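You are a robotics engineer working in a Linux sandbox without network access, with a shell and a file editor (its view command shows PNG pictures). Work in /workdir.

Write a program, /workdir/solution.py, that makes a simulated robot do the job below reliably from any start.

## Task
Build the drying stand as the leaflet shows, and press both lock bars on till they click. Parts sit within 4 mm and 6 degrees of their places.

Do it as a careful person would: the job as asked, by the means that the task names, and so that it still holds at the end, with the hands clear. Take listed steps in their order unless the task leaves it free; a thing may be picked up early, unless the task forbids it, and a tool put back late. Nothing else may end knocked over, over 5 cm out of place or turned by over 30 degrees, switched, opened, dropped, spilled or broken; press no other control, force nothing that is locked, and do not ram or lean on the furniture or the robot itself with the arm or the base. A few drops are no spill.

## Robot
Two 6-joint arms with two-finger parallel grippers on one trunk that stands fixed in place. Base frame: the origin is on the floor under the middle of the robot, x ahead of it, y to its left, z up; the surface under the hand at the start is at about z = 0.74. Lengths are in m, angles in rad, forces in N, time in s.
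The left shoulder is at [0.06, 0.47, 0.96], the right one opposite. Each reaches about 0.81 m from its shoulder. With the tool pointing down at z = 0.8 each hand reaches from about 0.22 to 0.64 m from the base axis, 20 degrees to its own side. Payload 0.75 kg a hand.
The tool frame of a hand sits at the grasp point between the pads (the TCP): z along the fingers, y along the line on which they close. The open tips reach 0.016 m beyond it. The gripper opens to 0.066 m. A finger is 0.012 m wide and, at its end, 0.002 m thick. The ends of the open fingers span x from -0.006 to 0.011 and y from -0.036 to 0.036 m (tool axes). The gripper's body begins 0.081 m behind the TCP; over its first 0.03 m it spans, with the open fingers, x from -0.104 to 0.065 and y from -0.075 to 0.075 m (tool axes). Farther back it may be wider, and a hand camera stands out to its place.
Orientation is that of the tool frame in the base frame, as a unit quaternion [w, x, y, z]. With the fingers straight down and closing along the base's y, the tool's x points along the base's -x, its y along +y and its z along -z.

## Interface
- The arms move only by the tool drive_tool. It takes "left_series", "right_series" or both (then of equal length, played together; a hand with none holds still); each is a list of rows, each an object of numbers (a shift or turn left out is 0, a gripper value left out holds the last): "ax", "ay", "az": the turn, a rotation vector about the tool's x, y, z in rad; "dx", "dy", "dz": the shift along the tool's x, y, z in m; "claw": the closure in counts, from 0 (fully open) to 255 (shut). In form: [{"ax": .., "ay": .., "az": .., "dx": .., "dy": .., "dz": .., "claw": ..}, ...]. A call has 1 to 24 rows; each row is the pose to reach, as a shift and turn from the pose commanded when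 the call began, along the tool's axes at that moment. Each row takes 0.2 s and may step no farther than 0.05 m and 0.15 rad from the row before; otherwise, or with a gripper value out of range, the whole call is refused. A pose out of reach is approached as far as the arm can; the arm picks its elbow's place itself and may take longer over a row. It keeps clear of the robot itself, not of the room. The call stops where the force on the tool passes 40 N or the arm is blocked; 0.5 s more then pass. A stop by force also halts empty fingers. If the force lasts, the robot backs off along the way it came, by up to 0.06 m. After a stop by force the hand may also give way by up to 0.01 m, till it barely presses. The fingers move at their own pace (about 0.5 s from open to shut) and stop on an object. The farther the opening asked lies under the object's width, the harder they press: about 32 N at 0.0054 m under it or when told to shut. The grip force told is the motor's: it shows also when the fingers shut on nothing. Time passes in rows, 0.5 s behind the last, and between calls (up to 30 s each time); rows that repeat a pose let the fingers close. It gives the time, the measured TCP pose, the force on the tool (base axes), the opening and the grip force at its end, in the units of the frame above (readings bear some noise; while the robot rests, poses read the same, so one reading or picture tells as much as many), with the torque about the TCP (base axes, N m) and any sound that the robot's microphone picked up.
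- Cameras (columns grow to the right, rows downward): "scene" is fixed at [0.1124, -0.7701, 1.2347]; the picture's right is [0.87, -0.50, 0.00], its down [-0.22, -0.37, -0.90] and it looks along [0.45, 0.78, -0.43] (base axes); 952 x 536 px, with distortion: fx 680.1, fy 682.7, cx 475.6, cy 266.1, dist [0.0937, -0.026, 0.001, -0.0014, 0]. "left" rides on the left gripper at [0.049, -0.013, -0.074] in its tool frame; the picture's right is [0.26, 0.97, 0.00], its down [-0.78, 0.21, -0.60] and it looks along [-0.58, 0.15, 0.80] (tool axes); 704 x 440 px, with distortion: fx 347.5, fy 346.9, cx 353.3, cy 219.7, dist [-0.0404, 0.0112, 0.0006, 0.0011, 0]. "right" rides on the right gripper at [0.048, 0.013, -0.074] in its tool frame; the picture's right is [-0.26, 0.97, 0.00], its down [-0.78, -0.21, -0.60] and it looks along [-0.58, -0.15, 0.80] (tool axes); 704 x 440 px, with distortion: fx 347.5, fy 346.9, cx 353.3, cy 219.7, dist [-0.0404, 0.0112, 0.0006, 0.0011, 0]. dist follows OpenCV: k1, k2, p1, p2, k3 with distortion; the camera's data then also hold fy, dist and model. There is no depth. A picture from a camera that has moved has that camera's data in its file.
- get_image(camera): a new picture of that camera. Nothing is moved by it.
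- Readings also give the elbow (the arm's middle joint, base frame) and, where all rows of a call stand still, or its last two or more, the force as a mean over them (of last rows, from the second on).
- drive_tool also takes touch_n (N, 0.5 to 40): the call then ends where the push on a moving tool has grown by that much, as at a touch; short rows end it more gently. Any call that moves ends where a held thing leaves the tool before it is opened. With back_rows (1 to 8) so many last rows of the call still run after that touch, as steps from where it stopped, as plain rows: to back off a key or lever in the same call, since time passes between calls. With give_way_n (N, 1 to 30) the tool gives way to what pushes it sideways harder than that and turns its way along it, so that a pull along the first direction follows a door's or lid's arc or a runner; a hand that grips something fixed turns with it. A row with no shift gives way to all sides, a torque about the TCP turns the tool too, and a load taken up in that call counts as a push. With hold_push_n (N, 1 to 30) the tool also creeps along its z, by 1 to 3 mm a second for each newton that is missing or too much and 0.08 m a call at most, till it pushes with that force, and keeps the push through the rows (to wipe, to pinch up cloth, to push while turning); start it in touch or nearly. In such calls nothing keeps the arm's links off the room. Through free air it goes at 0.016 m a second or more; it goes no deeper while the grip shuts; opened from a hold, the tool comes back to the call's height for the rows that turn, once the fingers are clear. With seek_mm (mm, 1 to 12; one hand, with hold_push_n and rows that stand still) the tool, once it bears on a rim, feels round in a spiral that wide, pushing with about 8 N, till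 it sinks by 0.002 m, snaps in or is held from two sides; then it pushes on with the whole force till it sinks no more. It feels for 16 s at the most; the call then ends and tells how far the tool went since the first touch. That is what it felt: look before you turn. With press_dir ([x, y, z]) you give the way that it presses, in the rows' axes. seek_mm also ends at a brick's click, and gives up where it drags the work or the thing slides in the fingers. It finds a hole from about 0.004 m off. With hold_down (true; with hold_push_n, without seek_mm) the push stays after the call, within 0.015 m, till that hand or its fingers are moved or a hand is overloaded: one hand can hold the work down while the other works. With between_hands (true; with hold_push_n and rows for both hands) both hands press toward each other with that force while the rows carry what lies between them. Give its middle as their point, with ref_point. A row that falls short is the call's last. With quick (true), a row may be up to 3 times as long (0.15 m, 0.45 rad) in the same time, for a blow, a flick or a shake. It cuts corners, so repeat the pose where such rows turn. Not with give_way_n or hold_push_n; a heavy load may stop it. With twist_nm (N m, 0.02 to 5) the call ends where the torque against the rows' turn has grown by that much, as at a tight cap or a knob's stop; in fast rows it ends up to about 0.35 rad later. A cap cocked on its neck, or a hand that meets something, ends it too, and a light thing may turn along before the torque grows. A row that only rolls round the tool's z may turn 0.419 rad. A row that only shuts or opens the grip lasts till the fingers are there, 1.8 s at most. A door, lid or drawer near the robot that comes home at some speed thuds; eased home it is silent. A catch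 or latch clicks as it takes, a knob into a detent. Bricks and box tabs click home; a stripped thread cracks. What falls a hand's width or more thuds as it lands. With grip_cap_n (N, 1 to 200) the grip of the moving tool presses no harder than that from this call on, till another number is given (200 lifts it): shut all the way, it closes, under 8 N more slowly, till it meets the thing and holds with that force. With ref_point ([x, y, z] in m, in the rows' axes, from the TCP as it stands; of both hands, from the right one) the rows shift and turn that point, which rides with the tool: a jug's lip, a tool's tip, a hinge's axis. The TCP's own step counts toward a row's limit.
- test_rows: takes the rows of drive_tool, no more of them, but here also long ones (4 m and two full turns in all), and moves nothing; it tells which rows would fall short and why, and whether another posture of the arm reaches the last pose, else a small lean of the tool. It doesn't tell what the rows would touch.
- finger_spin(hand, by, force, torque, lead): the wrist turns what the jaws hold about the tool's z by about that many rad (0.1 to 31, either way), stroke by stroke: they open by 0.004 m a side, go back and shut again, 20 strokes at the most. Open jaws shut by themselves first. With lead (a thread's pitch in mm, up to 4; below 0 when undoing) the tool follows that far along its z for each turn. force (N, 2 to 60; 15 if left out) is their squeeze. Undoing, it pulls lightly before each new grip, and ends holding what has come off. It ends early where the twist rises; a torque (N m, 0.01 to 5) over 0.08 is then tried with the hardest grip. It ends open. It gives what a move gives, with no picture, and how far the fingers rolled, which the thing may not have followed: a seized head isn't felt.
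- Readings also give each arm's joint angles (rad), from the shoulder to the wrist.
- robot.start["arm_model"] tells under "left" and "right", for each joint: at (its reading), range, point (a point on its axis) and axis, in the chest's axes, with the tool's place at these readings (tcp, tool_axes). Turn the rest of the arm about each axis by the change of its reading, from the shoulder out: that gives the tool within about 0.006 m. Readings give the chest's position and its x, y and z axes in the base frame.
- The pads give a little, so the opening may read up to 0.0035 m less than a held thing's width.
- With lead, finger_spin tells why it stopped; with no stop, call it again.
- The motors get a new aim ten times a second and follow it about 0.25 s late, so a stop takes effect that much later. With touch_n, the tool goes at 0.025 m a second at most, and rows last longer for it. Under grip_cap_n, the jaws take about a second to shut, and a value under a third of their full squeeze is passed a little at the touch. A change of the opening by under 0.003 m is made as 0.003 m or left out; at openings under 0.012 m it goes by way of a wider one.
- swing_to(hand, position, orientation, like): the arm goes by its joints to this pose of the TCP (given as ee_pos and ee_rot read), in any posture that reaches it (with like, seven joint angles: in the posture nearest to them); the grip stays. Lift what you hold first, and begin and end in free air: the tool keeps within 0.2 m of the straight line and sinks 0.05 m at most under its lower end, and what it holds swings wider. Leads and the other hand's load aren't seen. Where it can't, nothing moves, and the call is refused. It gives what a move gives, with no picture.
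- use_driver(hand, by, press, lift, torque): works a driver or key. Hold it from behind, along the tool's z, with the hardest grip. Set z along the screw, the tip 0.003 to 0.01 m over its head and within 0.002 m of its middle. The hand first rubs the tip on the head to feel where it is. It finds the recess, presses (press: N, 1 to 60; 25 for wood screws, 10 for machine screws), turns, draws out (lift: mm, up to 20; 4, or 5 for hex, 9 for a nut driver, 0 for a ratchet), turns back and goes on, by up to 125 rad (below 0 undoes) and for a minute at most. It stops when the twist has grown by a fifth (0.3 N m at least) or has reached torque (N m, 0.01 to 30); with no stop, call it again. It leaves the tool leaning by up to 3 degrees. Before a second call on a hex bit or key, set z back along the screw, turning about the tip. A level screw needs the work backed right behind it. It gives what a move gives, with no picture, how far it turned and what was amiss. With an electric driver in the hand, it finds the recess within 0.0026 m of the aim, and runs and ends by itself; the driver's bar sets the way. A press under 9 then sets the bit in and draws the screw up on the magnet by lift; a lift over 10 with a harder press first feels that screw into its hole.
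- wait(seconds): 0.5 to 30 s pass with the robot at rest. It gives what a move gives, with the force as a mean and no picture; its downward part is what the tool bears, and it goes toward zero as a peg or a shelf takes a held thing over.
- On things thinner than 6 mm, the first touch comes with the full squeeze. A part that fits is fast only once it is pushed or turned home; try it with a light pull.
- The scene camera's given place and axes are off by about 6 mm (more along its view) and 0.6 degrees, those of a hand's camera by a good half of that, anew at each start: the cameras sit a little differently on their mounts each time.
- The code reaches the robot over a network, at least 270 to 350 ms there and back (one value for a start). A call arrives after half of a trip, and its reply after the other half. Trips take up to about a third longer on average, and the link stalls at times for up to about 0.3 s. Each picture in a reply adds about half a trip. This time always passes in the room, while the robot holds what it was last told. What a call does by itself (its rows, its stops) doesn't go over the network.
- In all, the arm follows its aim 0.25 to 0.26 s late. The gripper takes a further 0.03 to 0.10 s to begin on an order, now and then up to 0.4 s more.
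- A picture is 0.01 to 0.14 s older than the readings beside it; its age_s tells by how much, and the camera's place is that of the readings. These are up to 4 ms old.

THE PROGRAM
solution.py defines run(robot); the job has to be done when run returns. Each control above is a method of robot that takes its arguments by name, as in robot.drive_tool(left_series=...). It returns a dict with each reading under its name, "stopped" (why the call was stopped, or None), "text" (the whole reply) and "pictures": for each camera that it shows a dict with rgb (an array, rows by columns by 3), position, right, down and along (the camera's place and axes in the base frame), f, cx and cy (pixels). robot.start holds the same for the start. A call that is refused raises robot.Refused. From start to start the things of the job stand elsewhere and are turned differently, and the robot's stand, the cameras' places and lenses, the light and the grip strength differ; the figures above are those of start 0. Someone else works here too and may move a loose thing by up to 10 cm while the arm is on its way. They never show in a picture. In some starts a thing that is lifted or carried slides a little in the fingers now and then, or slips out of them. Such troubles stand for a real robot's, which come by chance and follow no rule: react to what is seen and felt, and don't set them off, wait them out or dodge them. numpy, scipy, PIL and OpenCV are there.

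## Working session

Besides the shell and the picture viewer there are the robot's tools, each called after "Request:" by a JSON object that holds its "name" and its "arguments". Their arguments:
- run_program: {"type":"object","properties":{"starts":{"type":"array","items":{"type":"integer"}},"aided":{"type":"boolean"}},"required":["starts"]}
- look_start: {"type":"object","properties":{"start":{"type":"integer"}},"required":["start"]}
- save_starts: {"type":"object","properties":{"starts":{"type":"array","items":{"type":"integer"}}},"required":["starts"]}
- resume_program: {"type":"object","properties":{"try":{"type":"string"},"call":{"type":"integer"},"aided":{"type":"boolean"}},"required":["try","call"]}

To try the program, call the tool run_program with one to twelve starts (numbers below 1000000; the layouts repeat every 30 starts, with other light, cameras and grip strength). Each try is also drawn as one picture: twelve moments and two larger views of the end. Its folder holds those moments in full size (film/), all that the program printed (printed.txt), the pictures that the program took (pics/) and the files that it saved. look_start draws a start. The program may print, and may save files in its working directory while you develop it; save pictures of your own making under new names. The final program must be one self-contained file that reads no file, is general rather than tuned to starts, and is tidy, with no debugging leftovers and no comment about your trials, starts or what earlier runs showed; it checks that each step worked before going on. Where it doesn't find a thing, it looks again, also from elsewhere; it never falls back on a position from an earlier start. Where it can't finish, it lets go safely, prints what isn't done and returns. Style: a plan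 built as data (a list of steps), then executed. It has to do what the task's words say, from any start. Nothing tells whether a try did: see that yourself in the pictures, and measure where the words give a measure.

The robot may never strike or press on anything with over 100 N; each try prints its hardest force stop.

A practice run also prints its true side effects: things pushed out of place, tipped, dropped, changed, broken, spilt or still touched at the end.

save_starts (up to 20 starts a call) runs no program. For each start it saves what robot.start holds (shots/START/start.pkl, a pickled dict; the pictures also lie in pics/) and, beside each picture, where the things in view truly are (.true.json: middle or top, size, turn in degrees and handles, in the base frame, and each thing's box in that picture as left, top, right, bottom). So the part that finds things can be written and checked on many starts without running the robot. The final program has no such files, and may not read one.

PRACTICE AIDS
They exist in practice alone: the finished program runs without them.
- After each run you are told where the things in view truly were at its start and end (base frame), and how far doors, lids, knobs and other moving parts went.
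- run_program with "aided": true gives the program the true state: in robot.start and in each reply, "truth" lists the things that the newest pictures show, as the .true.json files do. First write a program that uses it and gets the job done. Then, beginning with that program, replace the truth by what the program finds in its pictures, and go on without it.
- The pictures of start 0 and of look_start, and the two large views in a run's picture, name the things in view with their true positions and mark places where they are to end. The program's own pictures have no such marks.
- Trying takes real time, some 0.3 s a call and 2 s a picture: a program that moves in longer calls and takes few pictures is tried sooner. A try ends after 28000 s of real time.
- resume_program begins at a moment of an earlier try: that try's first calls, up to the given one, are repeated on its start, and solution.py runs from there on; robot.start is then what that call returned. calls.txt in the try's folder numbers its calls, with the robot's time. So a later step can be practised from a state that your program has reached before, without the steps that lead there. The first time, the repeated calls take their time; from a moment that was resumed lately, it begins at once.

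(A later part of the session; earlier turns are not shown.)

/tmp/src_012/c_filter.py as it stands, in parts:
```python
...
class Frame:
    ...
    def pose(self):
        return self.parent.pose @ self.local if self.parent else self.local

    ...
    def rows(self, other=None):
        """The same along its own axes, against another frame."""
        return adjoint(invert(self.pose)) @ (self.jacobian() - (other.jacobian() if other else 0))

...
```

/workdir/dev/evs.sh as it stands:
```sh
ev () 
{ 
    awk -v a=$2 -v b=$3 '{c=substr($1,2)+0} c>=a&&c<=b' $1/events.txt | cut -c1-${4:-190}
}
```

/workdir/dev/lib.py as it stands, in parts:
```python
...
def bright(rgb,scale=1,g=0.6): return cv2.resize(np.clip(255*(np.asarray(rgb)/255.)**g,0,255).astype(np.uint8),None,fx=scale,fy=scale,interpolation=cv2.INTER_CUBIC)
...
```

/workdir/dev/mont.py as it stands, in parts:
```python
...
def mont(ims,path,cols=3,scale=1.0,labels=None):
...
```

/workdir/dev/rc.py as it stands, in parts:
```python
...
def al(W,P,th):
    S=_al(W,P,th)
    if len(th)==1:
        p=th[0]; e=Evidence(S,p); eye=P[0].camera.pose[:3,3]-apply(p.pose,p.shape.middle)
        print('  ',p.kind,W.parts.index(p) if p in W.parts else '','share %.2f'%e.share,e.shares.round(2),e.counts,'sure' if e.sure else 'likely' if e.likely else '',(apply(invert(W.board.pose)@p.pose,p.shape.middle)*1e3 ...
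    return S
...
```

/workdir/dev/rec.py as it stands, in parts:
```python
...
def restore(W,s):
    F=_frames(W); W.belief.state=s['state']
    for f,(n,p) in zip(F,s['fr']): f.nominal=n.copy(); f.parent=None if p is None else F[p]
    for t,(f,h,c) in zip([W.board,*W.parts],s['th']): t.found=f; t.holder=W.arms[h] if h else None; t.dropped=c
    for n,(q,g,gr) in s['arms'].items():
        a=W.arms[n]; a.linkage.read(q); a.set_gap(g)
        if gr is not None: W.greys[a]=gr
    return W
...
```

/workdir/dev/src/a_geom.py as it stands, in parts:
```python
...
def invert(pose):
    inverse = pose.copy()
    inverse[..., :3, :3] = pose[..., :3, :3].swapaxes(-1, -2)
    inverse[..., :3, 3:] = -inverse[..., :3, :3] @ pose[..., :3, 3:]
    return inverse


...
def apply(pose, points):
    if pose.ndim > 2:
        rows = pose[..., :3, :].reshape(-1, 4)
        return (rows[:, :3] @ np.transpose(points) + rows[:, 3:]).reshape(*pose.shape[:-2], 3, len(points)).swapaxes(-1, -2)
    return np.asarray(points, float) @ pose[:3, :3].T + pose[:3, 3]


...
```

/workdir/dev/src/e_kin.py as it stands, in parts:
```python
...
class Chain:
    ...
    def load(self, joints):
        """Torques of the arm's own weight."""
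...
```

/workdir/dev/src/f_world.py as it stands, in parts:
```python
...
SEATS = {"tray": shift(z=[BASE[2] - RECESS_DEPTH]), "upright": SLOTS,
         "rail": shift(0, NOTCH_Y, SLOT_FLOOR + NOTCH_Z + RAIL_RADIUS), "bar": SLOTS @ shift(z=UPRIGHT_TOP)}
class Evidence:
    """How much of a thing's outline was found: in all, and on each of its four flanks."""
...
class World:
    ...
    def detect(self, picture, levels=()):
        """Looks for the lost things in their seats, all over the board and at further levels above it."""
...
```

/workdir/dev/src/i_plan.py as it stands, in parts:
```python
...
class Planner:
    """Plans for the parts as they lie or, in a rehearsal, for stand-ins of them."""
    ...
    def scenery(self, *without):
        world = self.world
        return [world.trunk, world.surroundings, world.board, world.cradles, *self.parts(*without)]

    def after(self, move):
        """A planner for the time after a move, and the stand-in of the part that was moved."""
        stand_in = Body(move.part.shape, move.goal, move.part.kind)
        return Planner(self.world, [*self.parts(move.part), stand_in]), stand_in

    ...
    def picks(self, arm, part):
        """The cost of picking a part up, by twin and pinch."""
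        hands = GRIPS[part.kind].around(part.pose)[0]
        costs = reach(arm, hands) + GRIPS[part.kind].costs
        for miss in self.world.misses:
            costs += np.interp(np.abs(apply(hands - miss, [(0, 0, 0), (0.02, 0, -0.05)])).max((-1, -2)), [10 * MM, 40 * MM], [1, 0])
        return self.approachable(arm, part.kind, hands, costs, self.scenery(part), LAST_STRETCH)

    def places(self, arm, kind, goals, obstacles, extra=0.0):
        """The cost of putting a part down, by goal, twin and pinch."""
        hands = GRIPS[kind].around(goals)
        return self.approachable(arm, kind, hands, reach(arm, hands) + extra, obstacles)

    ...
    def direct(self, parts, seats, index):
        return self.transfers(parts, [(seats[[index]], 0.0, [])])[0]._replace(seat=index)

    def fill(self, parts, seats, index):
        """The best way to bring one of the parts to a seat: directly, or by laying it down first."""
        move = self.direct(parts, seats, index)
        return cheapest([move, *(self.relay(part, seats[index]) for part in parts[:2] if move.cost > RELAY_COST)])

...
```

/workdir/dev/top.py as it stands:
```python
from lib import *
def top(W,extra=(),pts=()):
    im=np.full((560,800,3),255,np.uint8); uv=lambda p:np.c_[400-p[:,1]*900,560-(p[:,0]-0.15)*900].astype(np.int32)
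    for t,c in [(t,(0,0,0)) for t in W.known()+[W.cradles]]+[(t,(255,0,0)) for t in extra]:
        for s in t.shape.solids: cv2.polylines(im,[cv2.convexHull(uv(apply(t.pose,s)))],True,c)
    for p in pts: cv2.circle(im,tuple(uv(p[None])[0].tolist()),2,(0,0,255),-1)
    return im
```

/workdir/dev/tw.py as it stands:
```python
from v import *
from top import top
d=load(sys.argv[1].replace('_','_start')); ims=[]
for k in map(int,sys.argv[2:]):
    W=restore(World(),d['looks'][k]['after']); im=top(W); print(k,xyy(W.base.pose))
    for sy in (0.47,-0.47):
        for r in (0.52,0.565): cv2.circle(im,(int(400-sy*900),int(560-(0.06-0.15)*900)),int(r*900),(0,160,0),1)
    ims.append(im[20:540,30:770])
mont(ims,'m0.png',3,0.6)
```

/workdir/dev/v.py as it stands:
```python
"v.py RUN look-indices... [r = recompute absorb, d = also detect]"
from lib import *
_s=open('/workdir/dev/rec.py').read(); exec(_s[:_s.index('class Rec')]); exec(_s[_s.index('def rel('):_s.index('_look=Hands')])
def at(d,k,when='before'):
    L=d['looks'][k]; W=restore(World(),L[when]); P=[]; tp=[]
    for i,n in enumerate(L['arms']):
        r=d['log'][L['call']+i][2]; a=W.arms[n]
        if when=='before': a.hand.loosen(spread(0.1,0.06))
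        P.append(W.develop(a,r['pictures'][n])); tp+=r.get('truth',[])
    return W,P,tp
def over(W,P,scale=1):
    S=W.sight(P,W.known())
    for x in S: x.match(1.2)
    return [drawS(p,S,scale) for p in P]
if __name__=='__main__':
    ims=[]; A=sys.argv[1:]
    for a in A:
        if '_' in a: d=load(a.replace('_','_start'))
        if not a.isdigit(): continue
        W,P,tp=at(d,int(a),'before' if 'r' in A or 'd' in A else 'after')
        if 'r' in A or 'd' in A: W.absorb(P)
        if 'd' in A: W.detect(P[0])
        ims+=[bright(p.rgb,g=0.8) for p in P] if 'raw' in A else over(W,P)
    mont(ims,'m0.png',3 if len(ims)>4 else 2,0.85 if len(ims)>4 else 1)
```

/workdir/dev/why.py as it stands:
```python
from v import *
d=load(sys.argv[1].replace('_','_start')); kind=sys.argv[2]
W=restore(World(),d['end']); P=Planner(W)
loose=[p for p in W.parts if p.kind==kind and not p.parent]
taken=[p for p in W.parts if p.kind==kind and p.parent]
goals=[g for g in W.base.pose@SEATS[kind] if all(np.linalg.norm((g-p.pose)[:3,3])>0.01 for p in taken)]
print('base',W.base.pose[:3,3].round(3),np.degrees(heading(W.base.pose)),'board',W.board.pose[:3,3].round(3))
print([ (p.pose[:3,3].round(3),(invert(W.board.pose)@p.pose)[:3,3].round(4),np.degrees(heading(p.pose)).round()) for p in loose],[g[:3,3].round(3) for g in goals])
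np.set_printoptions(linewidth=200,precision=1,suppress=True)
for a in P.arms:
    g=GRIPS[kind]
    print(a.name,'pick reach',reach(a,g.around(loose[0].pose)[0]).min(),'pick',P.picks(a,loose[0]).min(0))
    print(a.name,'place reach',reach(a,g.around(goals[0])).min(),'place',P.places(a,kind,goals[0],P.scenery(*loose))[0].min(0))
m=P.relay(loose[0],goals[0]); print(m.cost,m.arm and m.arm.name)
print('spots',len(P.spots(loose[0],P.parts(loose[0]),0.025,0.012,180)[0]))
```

```bash
cd /workdir/dev; . ./evs.sh; ev ../runs/013_start78 146 200 150 | grep -v 'back_off\|open_f'; cat > z.py <<'E'
"z.py RUN look pic x0 y0 x1 y1 ...: zoom"
from v import *
ims=[]; A=sys.argv[1:]
while A:
    if '_' in A[0]: d=load(A.pop(0).replace('_','_start'))
    k,i,x0,y0,x1,y1=map(int,A[:6]); A=A[6:]; W,P,tp=at(d,k,'after'); s=int(700/(x1-x0))
    ims.append(cv2.resize(bright(over(W,P,s)[i][y0*s:y1*s,x0*s:x1*s],g=0.8),(700,500)))
mont(ims,'m0.png',2,1)
E
python z.py 013_78 26 1 180 0 460 200 26 0 200 0 550 250
```

```text
c146 L34 t254     glide err [-0.9 -0.2 -2.1] F [ 3.  2. -4.] gap 43.3 upr[0.5 1.2 21.6|-0.3 0.5 0.4]
c146 L34 t254 TROUBLE the upright does not go in
c147 L34 t256     glide err [-1.1 -1.  -2.2] F [ 0.  1. -2.] gap 43.3 upr[-1.2 1.9 49.4|-0.4 0.8 0.6]
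c147 L34 t256 lay_down right  
c150 L34 t264   look r 0.2s upr3:0.82/161 upr[48.6 274.0 40.3|75.9 -63.6 75.5]
c151 L35 t268     glide err [0.9 0.2 1.1] F [ 6.  6. -2.] gap 43.3 upr[48.9 270.1 1.8|62.6 73.3 -61.6]
c154 L35 t274     glide err [-0.4 -0.4 -1.4] F [ 3.  3. -3.] gap 56.2 
c155 L35 t274   look r 0.2s  
c155 L36 t274 grasp right upright#3 cost 0.8 lean -27 roll 0
c158 L36 t284   look r 0.5s rai6:0.44/11 
c159 L37 t287     glide err [-2.  -0.4  1.6] F [-6. -6. -0.] gap 55.9 
c160 L37 t287   look r 0.2s  
c161 L38 t290     glide err [-0.1 -0.2  2.7] F [-7. -6.  1.] gap 55.9 
c162 L38 t291     glide err [-1.3 -0.1  0. ] F [ 2.  3. -1.] gap 47.9 
c164 L38 t295     glide err [-0.8 -0.5 -2. ] F [ 4.  4. -3.] gap 43.3 upr[47.1 270.7 12.8|62.1 73.8 -61.5]
c165 L38 t297     glide err [ 0.  -1.6 -1.4] F [ 2.  1. -3.] gap 43.3 upr[50.0 247.1 57.7|62.0 73.7 -61.7]
c165 L38 t297 insert right [0.1   0.    0.006]
c168 L38 t310 watch left  
c171 L38 t312   look r+l 0.4s upr3:0.69/259 upr[-6.5 -2.6 44.4|-0.2 1.8 -0.7]
c172 L39 t315     glide err [-0.2 -0.5 -2.3] F [ 2.  2. -2.] gap 43.3 upr[-1.1 -0.0 23.6|-0.0 0.4 -0.1]
c174 L39 t315   look r+l 0.9s upr3:0.73/291 rai6:0.55/83 upr[0.7 0.3 24.4|0.1 -0.6 0.0]
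c175 L40 t319     glide err [-1.  -1.1 -3.4] F [ 0. -1. -3.] gap 43.3 upr[-1.8 1.2 17.0|0.3 0.3 0.1]
c176 L40 t320     glide err [-0.1 -0.  -1. ] F [ 2.  1. -0.] gap 43.3 upr[-0.0 0.0 19.5|-0.1 -0.1 0.1]
c177 L40 t322     glide err [ 0.2 -0.2 -2.1] F [ 9.  6. -4.] gap 43.3 upr[-0.2 -0.0 9.9|0.1 0.1 0.1]
c179 L40 t322   look r+l 1.0s upr3:0.72/255 rai6:0.54/70 upr[-0.2 -0.0 9.5|-0.1 0.1 0.0]
c180 L41 t326     glide err [ 0.4  0.2 -0.4] F [3. 2. 6.] gap 43.3 upr[0.4 -0.6 -0.4|-0.1 -0.1 -0.2]
c183 L41 t331     glide err [-0.5  0.3 -0. ] F [ 3.  2. -1.] gap 56.2 
c185 L41 t331   look r+l 1.0s rai6:0.41/116 
c185 L42 t331 grasp right upright#2 cost 1.8 lean 15 roll -0
c187 L42 t339   look r 0.2s  
c188 L43 t342     glide err [-0.6  0.8  0.5] F [ 9.  3. -1.] gap 55.9 
c189 L43 t342   look r 0.1s  
c190 L44 t344     glide err [-2.   0.1 -0.2] F [-7. -2. -1.] gap 55.9 
c191 L44 t346     glide err [-2.  -0.4 -0.1] F [-2. -1. -2.] gap 47.9 
c192 L44 t348     glide err [0.4 0.6 1.5] F [ 3.  0. -1.] gap 47.9 
c194 L44 t351     glide err [-0.6 -0.3 -0.7] F [ 8.  2. -2.] gap 43.3 upr[-118.7 42.2 13.5|76.5 -64.7 75.9]
c195 L44 t353     glide err [ 0.2  0.5 -0.3] F [12.  3. -1.] gap 43.3 upr[-115.8 28.6 61.8|76.3 -64.5 76.0]
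c195 L44 t353 insert right [-0.1    0.     0.006]
c197 L44 t362 watch left  
```

View /workdir/dev/m0.png

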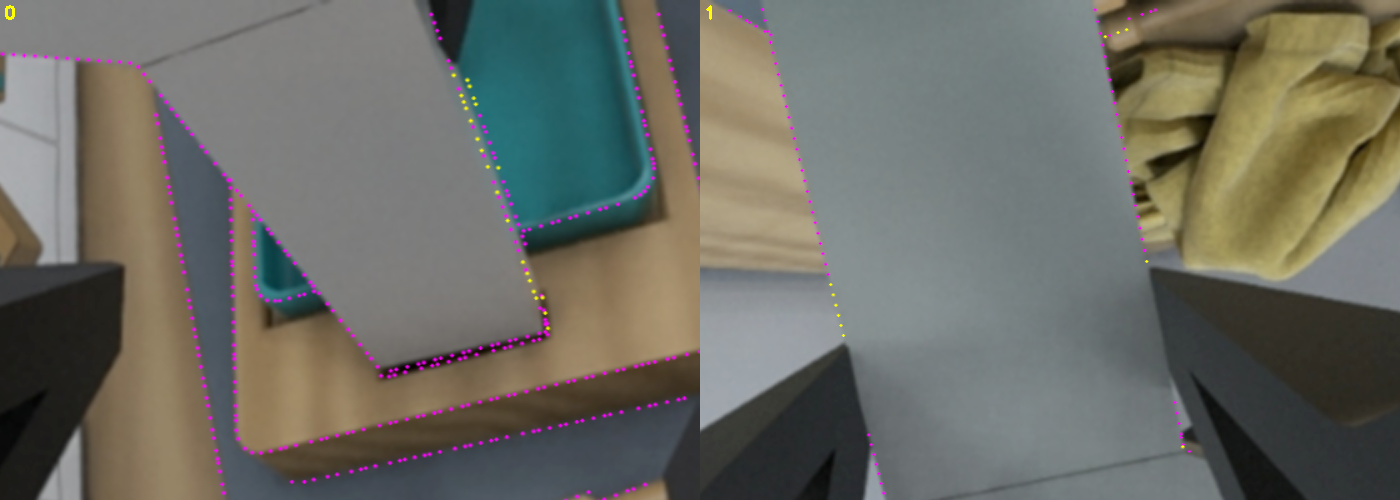

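```bash
cd /workdir/dev; . ./evs.sh; ev ../runs/013_start89 120 200 150 | grep -v 'back_off\|open_f\|glide\|look'; grep 'FOUND\|LOST' ../runs/013_start66/events.txt | cut -c1-140; python why.py 013_73 upright; python tw.py 013_73 13 16 19 22 25 28 31 37;  cp m0.png m1.png; python v.py 013_66 18 19 20 21 
```

```text
c121 L29 t323 lay_down right [ 0.317 -0.28   0.752]
c128 L31 t336 grasp right upright#2 cost 0.7 lean 30 roll -0
c137 L33 t353 insert right [-0.1    0.     0.006]
c137 L33 t353 TROUBLE the upright can't be put down as it is held
c138 L33 t355 lay_down right  
c145 L35 t367 grasp right upright#2 cost 0.7 lean 30 roll -0
c154 L37 t382 insert right [-0.1    0.     0.006]
c154 L37 t382 TROUBLE the upright can't be put down as it is held
c155 L37 t384 lay_down right  
c162 L39 t395 grasp right upright#2 cost 0.7 lean 30 roll -0
c171 L41 t410 insert right [-0.1    0.     0.006]
c171 L41 t410 TROUBLE the upright can't be put down as it is held
c172 L41 t412 lay_down right  
c179 L43 t424 grasp right upright#2 cost 0.7 lean 30 roll -0
c188 L45 t439 insert right [-0.1    0.     0.006]
c190 L45 t447 watch left  
c4 L0 t2   look l+r 0.2s   LOST:board LOST:base LOST:tray LOST:upright LOST:upright LO
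c7 L1 t11   look r 0.1s   LOST:board LOST:base LOST:tray LOST:upright LOST:upright LO
c7 L2 t11   FOUND board base tray bar bar rail rail rail
c9 L2 t16   look r 0.2s   LOST:upright LOST:upright LOST:rail
c9 L3 t16   FOUND upright[  17. -208.    6.] upright[-181. -208.    6.]
c12 L3 t26   look r 0.2s   LOST:rail
c14 L4 t33   look r 0.2s   LOST:rail
c17 L5 t43   look r 0.2s   LOST:rail
c20 L6 t52   look l 0.3s   LOST:rail
c23 L7 t62   look l 0.3s   LOST:rail
c25 L8 t69   look l 0.3s   LOST:rail
c28 L9 t76   look r 0.2s   LOST:rail
c30 L10 t80   look r 0.2s   LOST:rail
c33 L11 t88   look l 0.2s   LOST:rail
c36 L12 t97   look r 0.2s   LOST:rail
c38 L13 t101   look r 0.2s   LOST:rail
c40 L14 t105   look r 0.2s   LOST:rail
c43 L15 t114   look l 0.2s   LOST:rail
c46 L16 t124   look r 0.2s   LOST:rail
c48 L17 t129   look r 0.2s   LOST:rail
c50 L18 t135   look r 0.5s   LOST:rail
c55 L19 t155   look l 0.2s   LOST:rail
c55 L20 t155   FOUND rail[120. -60.  25.]
c104 L28 t297   look r 0.8s rai7:0.40/78 rai9:0.02/153  LOST:rail
c106 L29 t302   look r 0.4s   LOST:rail
c108 L30 t306   look r 0.3s   LOST:rail
c110 L31 t311   look r 0.2s   LOST:rail
c112 L32 t319   look r 0.2s   LOST:rail
c112 L33 t319   FOUND rail[ 45. 306.   2.]
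c354 L81 t853   look l 0.2s   LOST:bar
c354 L82 t853   FOUND bar[ -57. -114.   -0.]
base [0.446 0.082 0.747] 11.62257976526697 board [0.454 0.07  0.746]
[(array([ 0.474, -0.138,  0.753]), array([ 0.0147, -0.2085,  0.0066]), np.float64(-80.0))] [array([0.544, 0.102, 0.753])]
left pick reach inf pick [inf inf inf inf inf inf inf inf inf inf inf inf]
left place reach 0.40277346396613534 place [inf inf inf inf inf inf inf inf inf inf inf inf]
right pick reach 0.1584883415151816 pick [0.5 0.3 1.5 inf inf inf inf inf inf inf 1.2 0.2]
right place reach inf place [inf inf inf inf inf inf inf inf inf inf inf inf]
inf None
spots 128
13 (0.578 0.082 -7)
16 (0.392 0.069 4)
19 (0.390 0.063 7)
22 (0.417 0.088 19)
25 (0.444 0.081 11)
28 (0.445 0.081 12)
31 (0.446 0.081 12)
37 (0.446 0.082 12)
```

View /workdir/dev/m1.png

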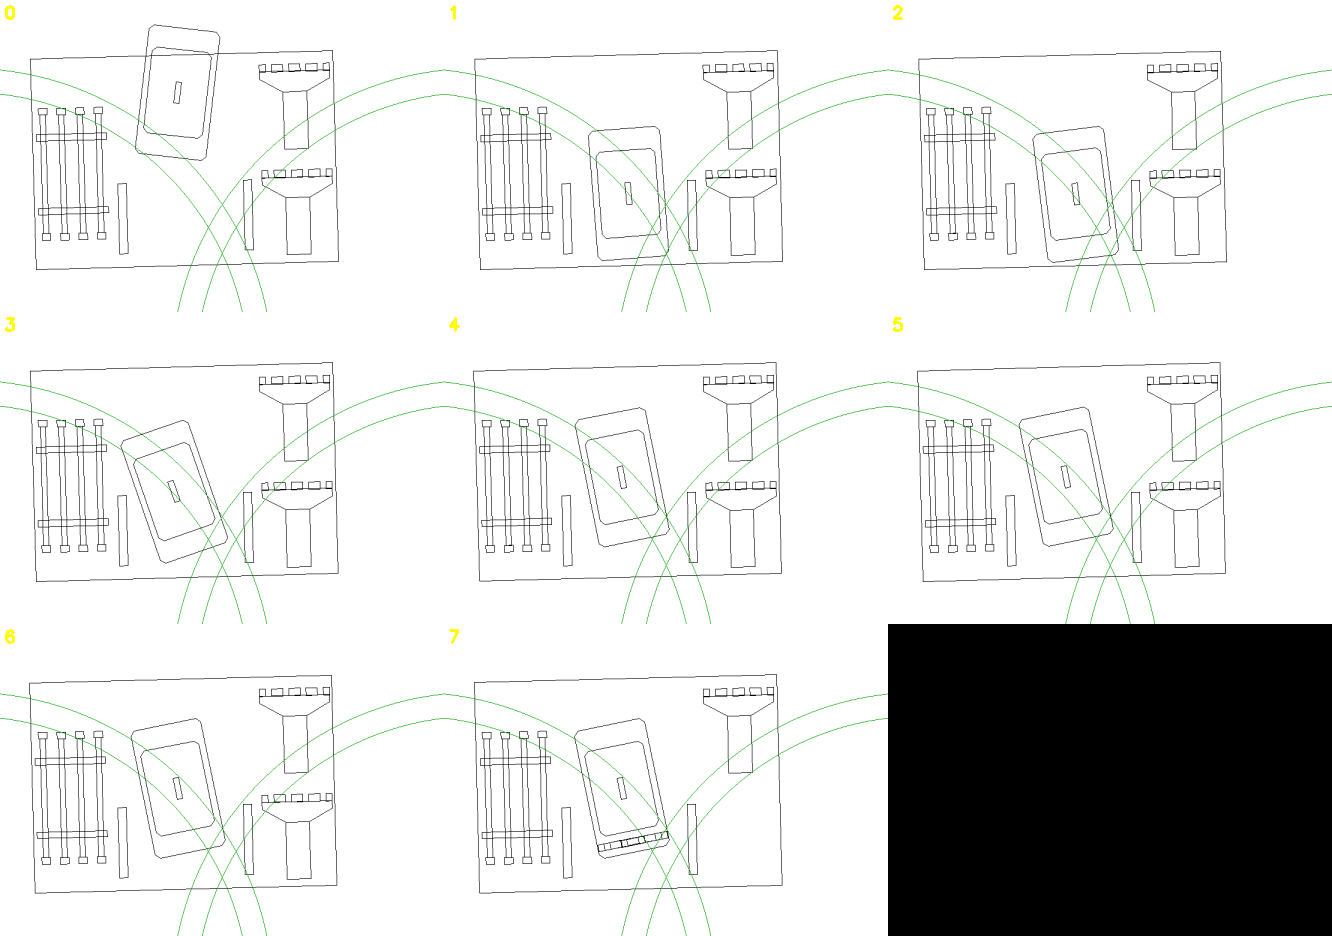

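View /workdir/dev/m0.png

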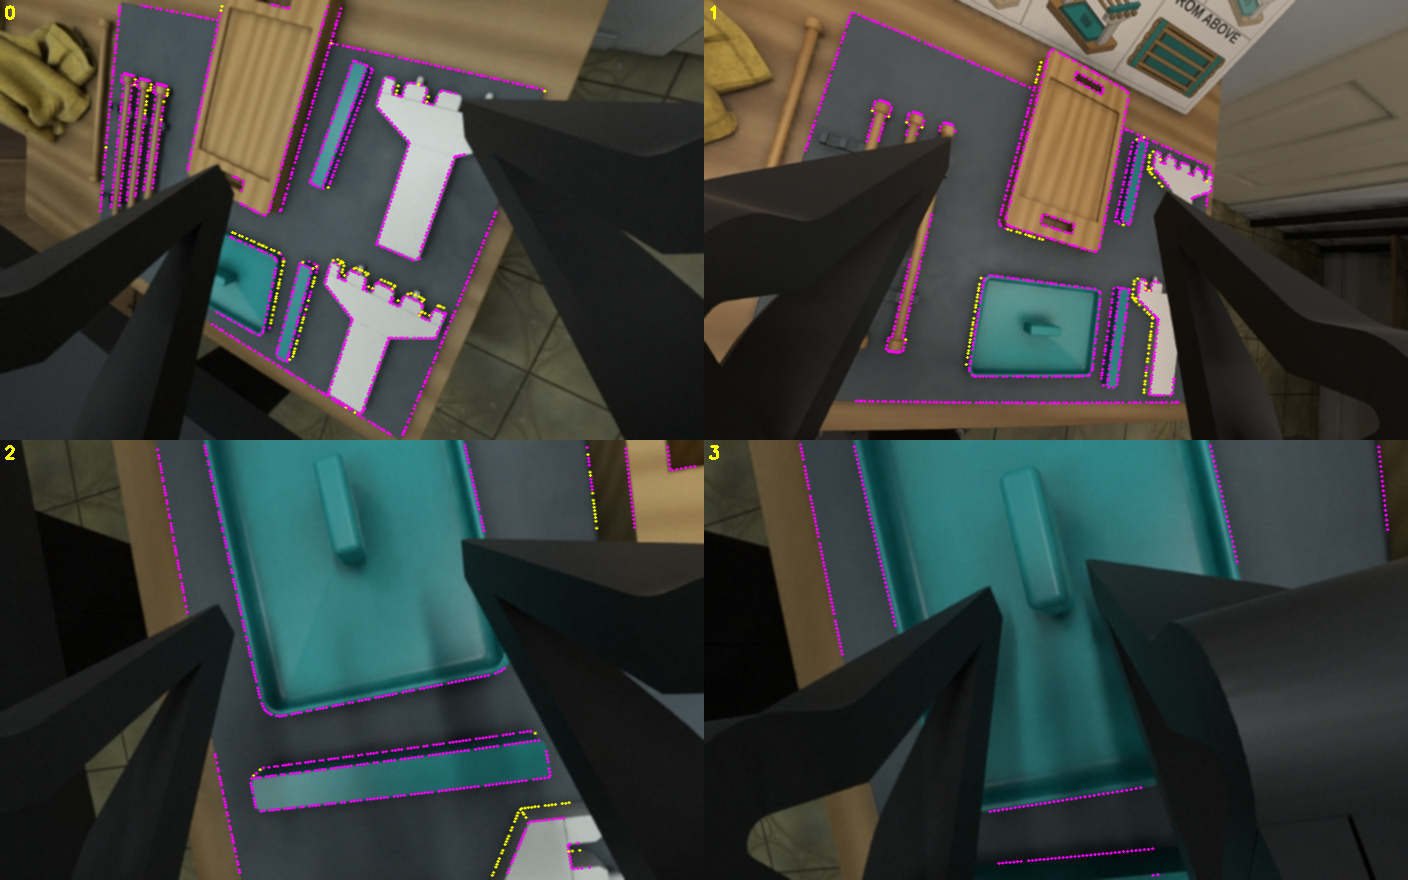

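```bash
cd /workdir/dev; . ./evs.sh; python - <<'E'
from v import *
d=pickle.load(open('/workdir/runs/013_start73/log.pkl','rb'))
for c in list(range(80,85))+list(range(123,128))+list(range(136,141)):
    n,kw,r=d['log'][c]; rows=kw.get('left_series') or []
    print(c,n,len(rows),rows and np.round(list(rows[-1].values()),3),r['left_ee_pos'],r['left_finger_gap'],r['left_force'])
W=restore(World(),d['end']); P=Planner(W); st=[p for p in W.parts if p.kind=='upright' and p.parent][0]; lo=[p for p in W.parts if p.kind=='upright' and not p.parent]
seats=W.base.pose@SEATS['upright']; np.set_printoptions(precision=1)
for a in P.arms: print(a.name,P.picks(a,st).min(0),P.places(a,'upright',seats[0],P.scenery(st))[0].min(0))
m=P.direct([st],seats,0); print(m.cost); Q=P.after(m)[0]; print(Q.direct(lo,seats,1).cost,Q.fill(lo,seats,1).cost)
for a in P.arms: print(a.name,Q.picks(a,lo[0]).min(0),Q.places(a,'upright',seats[1],Q.scenery(lo[0]))[0].min(0))
E
cat > dt.py <<'E'
"dt.py RUN looks: replay absorb+detect, printing confirm details for rails"
from v import *
_al=World.align; on=[0]
def al(W,P,th):
    S=_al(W,P,th)
    if on[0]:
        p=th[0]; e=Evidence(S,p)
        if e.share>0.4: print('  ',p.kind,'share %.2f'%e.share,e.shares.round(2),e.counts,(apply(invert(W.board.pose)@p.pose,p.shape.middle)*1e3).round())
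    return S
World.align=al
ims=[]
for a in sys.argv[1:]:
    if '_' in a: d=load(a.replace('_','_start')); continue
    W,P,tp=at(d,int(a),'after'); print('look',a); on[0]=1; W.detect(P[0]); on[0]=0; ims+=over(W,P)
mont(ims,'m0.png',3 if len(ims)>4 else 2,0.85 if len(ims)>4 else 1)
E
python dt.py 013_66 6 7 8 11 15 32
```

```text
80 drive_tool 3 [  0.      0.001   0.005  -0.001   0.     -0.001 185.   ] [0.2986, 0.0584, 0.7791] 0.0184 [0.5, -0.7, -0.9]
81 drive_tool 2 [ -0.   0.   0.   0.   0.   0. 255.] [0.299, 0.0585, 0.7793] 0.0135 [1.3, -3.2, 2.2]
82 drive_tool 6 [-0.014 -0.002 -0.001  0.002 -0.001 -0.054] [0.2987, 0.0466, 0.7794] 0.0135 [-3.6, 5.4, 2.6]
83 drive_tool 3 [ 0.002 -0.001  0.     0.001  0.009  0.007] [0.2987, 0.0466, 0.7796] 0.0135 [-2.4, 2.7, -0.6]
84 drive_tool 2 [ -0.   0.   0.   0.   0.   0. 164.] [0.2987, 0.0465, 0.7798] 0.0236 [-1.0, 2.8, -0.8]
123 drive_tool 3 [ -0.     -0.      0.005  -0.     -0.     -0.    185.   ] [0.5837, 0.1124, 0.7841] 0.0182 [-1.2, -0.3, -1.8]
124 drive_tool 2 [  0.   0.   0.   0.   0.   0. 255.] [0.5845, 0.1116, 0.7842] 0.0135 [7.9, -3.0, -0.8]
125 drive_tool 6 [-0.005 -0.011 -0.006  0.024  0.005 -0.023] [0.585, 0.1118, 0.7839] 0.0135 [-7.2, 2.3, 3.2]
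126 drive_tool 3 [ 0.005  0.011  0.005 -0.021 -0.002  0.028] [0.5853, 0.1123, 0.7842] 0.0135 [10.0, -3.5, -2.0]
127 drive_tool 2 [  0.   0.   0.   0.   0.   0. 164.] [0.5853, 0.1125, 0.7838] 0.0236 [11.1, -4.5, -3.2]
136 drive_tool 3 [ -0.     -0.      0.005  -0.     -0.     -0.    185.   ] [0.5856, 0.1129, 0.7834] 0.0178 [-0.1, 0.2, -1.1]
137 drive_tool 2 [  0.  -0.   0.   0.   0.   0. 255.] [0.5853, 0.1128, 0.7837] 0.0135 [11.4, -4.0, -0.7]
138 drive_tool 6 [-0.005 -0.011 -0.006  0.018  0.006 -0.021] [0.5858, 0.113, 0.7835] 0.0135 [-8.7, 1.1, 0.9]
139 drive_tool 3 [ 0.005  0.011  0.005 -0.02   0.     0.025] [0.5858, 0.113, 0.7838] 0.0133 [10.0, -4.3, 0.1]
140 drive_tool 2 [  0.   0.   0.   0.   0.   0. 164.] [0.5864, 0.1138, 0.7837] 0.0234 [11.5, -5.0, -1.6]
left [inf inf inf inf inf 0.7 inf inf inf inf inf inf] [inf inf inf inf inf 0.7 0.4 0.5 inf inf inf inf]
right [inf inf inf inf inf 0.7 inf inf inf inf inf inf] [inf inf inf inf inf inf inf inf inf inf inf inf]
1.383491312417959
inf 3.677479848636717
left [inf inf inf inf inf inf inf inf inf inf inf inf] [inf inf inf inf inf 0.7 inf inf inf inf inf inf]
right [0.5 0.3 1.5 inf inf inf inf inf inf inf 1.2 0.2] [inf inf inf inf inf 0.7 inf inf inf inf inf inf]
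look 6
   rail share 0.67 [0.81 0.26 0.6  0.73] [ 9.  3. 40. 40.] [ 48. 301.   2.]
   rail share 0.83 [0.87 0.   0.85 0.81] [ 9.  0. 47. 47.] [-19. 189.   8.]
   rail share 0.82 [0.   0.   0.83 0.8 ] [ 0.  0. 48. 48.] [-11. 155.   8.]
   rail share 0.85 [0.   0.   0.85 0.85] [ 0.  0. 47. 47.] [-14. 224.   8.]
   rail share 0.73 [0.   0.   0.61 0.86] [ 0.  0. 18. 17.] [ 195. -202.    8.]
look 7
   rail share 0.63 [0.   0.58 0.54 0.73] [ 0.  6. 55. 54.] [ 46. 301.   1.]
   rail share 0.61 [0.   0.66 0.82 0.38] [ 0.  1. 16. 16.] [ 197. -144.    6.]
   rail share 0.81 [0.   0.   0.83 0.78] [ 0.  0. 61. 61.] [-19. 154.   8.]
   rail share 0.79 [0.88 0.   0.84 0.75] [ 1.  0. 46. 56.] [-21. 189.   8.]
   rail share 0.83 [0.   0.   0.84 0.82] [ 0.  0. 52. 52.] [-23. 223.   8.]
look 8
   rail share 0.85 [0.88 0.   0.85 0.86] [ 9.  0. 69. 70.] [-19. 157.   8.]
   rail share 0.66 [0.24 0.   0.71 0.7 ] [ 9.  0. 38. 41.] [ 40. 284.   8.]
   rail share 0.87 [0.88 0.   0.87 0.88] [ 9.  0. 71. 62.] [-19. 191.   8.]
   rail share 0.47 [0.   0.   0.75 0.25] [ 0.  0. 23. 29.] [ 191. -197.    8.]
   rail share 0.43 [0.   0.27 0.45 0.46] [ 0.  9. 28. 30.] [ 233. -225.    1.]
   rail share 0.40 [0.   0.   0.01 0.68] [ 0.  0. 39. 55.] [-200.  -22.    2.]
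   rail share 0.60 [0.09 0.   0.71 0.59] [ 9.  0. 46. 50.] [ 22. 287.   0.]
look 11
   rail share 0.85 [0.88 0.   0.86 0.85] [ 9.  0. 56. 54.] [-19. 224.   8.]
   rail share 0.85 [0.88 0.   0.86 0.84] [ 3.  0. 56. 54.] [-19. 190.   8.]
   rail share 0.83 [0.   0.   0.84 0.83] [ 0.  0. 55. 54.] [-11. 155.   8.]
   rail share 0.63 [0.07 0.15 0.66 0.66] [ 1.  4. 47. 39.] [ 65. 303.   1.]
look 15
   rail share 0.51 [0.07 0.09 0.72 0.4 ] [ 9.  4. 64. 63.] [ 45. 286.   3.]
   rail share 0.86 [0.87 0.   0.85 0.86] [ 9.  0. 76. 76.] [-21. 225.   8.]
   rail share 0.66 [0.71 0.25 0.7  0.63] [ 9.  3. 64. 63.] [ 45. 303.   1.]
look 32
   rail share 0.63 [0.61 0.53 0.77 0.51] [ 9.  9. 39. 39.] [ 45. 306.   2.]
```

View /workdir/dev/m0.png

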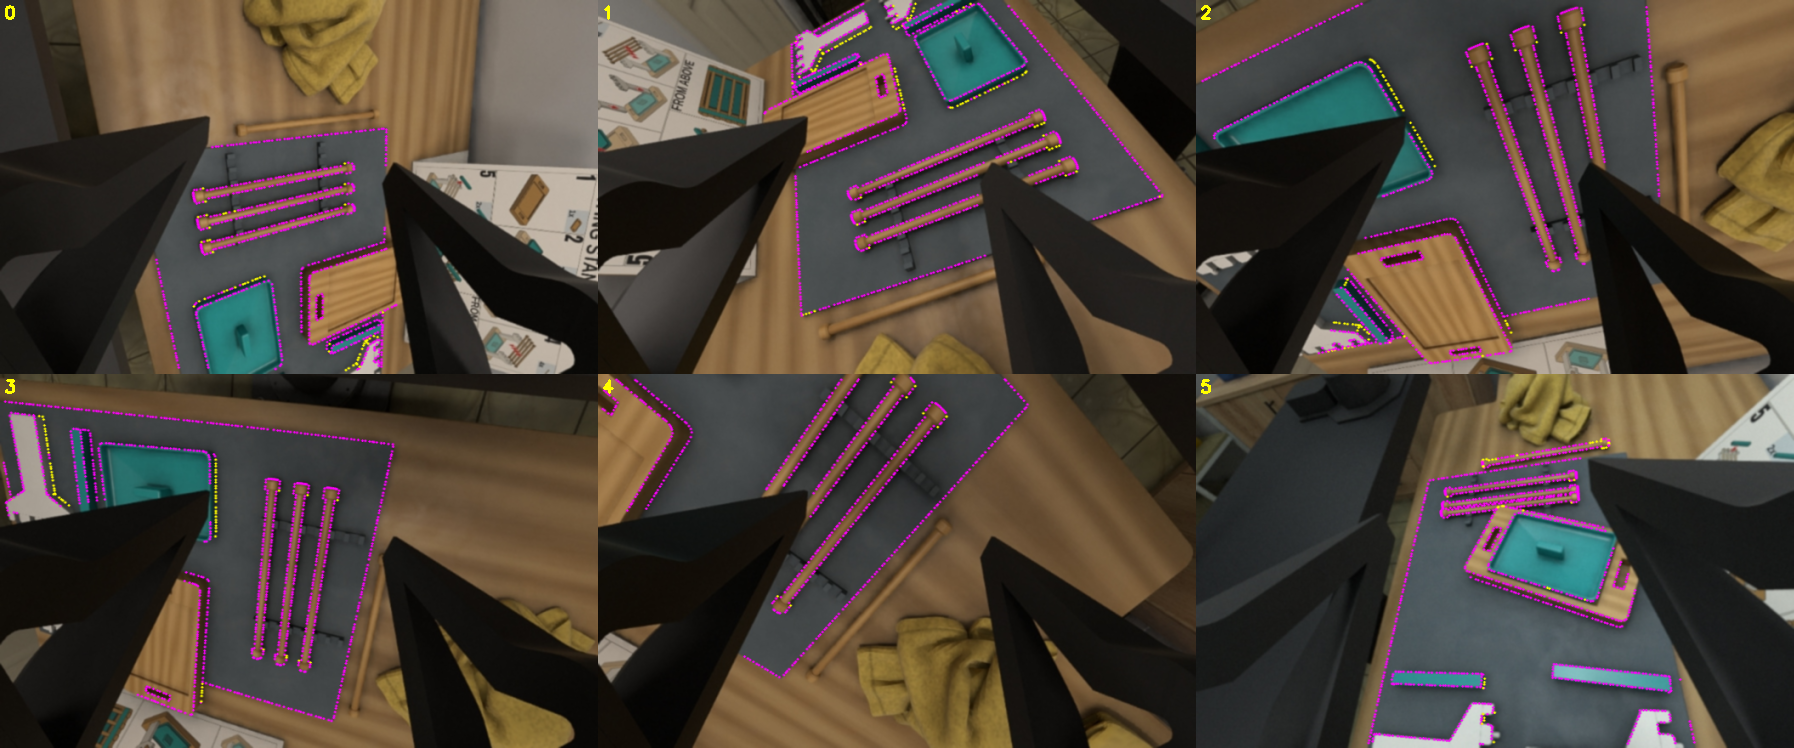

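```bash
cd /workdir/dev && ls && wc -l src/*
```

```text
all.txt
build.sh
c1.py
c2.py
c3.py
d1.py
d2.py
data
det.py
drift.py
drv0.py
dry.py
dryall.sh
dt.py
e1.py
e2.py
ed.py
ev.py
evs.sh
f1.py
f2.py
f3.py
f4.py
fg.py
fg2.py
fr.py
g1.py
inn.py
kin0.py
leaf.png
lib.py
m0.png
m1.png
m2.png
m3.png
m4.png
mem.py
mont.py
o1.txt
o2.txt
p1.py
plot.py
rc.py
rec.py
rep.sh
src
t.py
top.py
tops.py
tw.py
v.png
v.py
v0.py
v1.py
why.py
z.py
z0.png
   133 src/a_geom.py
   259 src/b_shapes.py
    92 src/c_filter.py
   228 src/d_vision.py
   168 src/e_kin.py
   313 src/f_world.py
    92 src/g_space.py
   110 src/h_rig.py
   383 src/i_plan.py
   298 src/j_hands.py
   174 src/k_job.py
  2250 total
```

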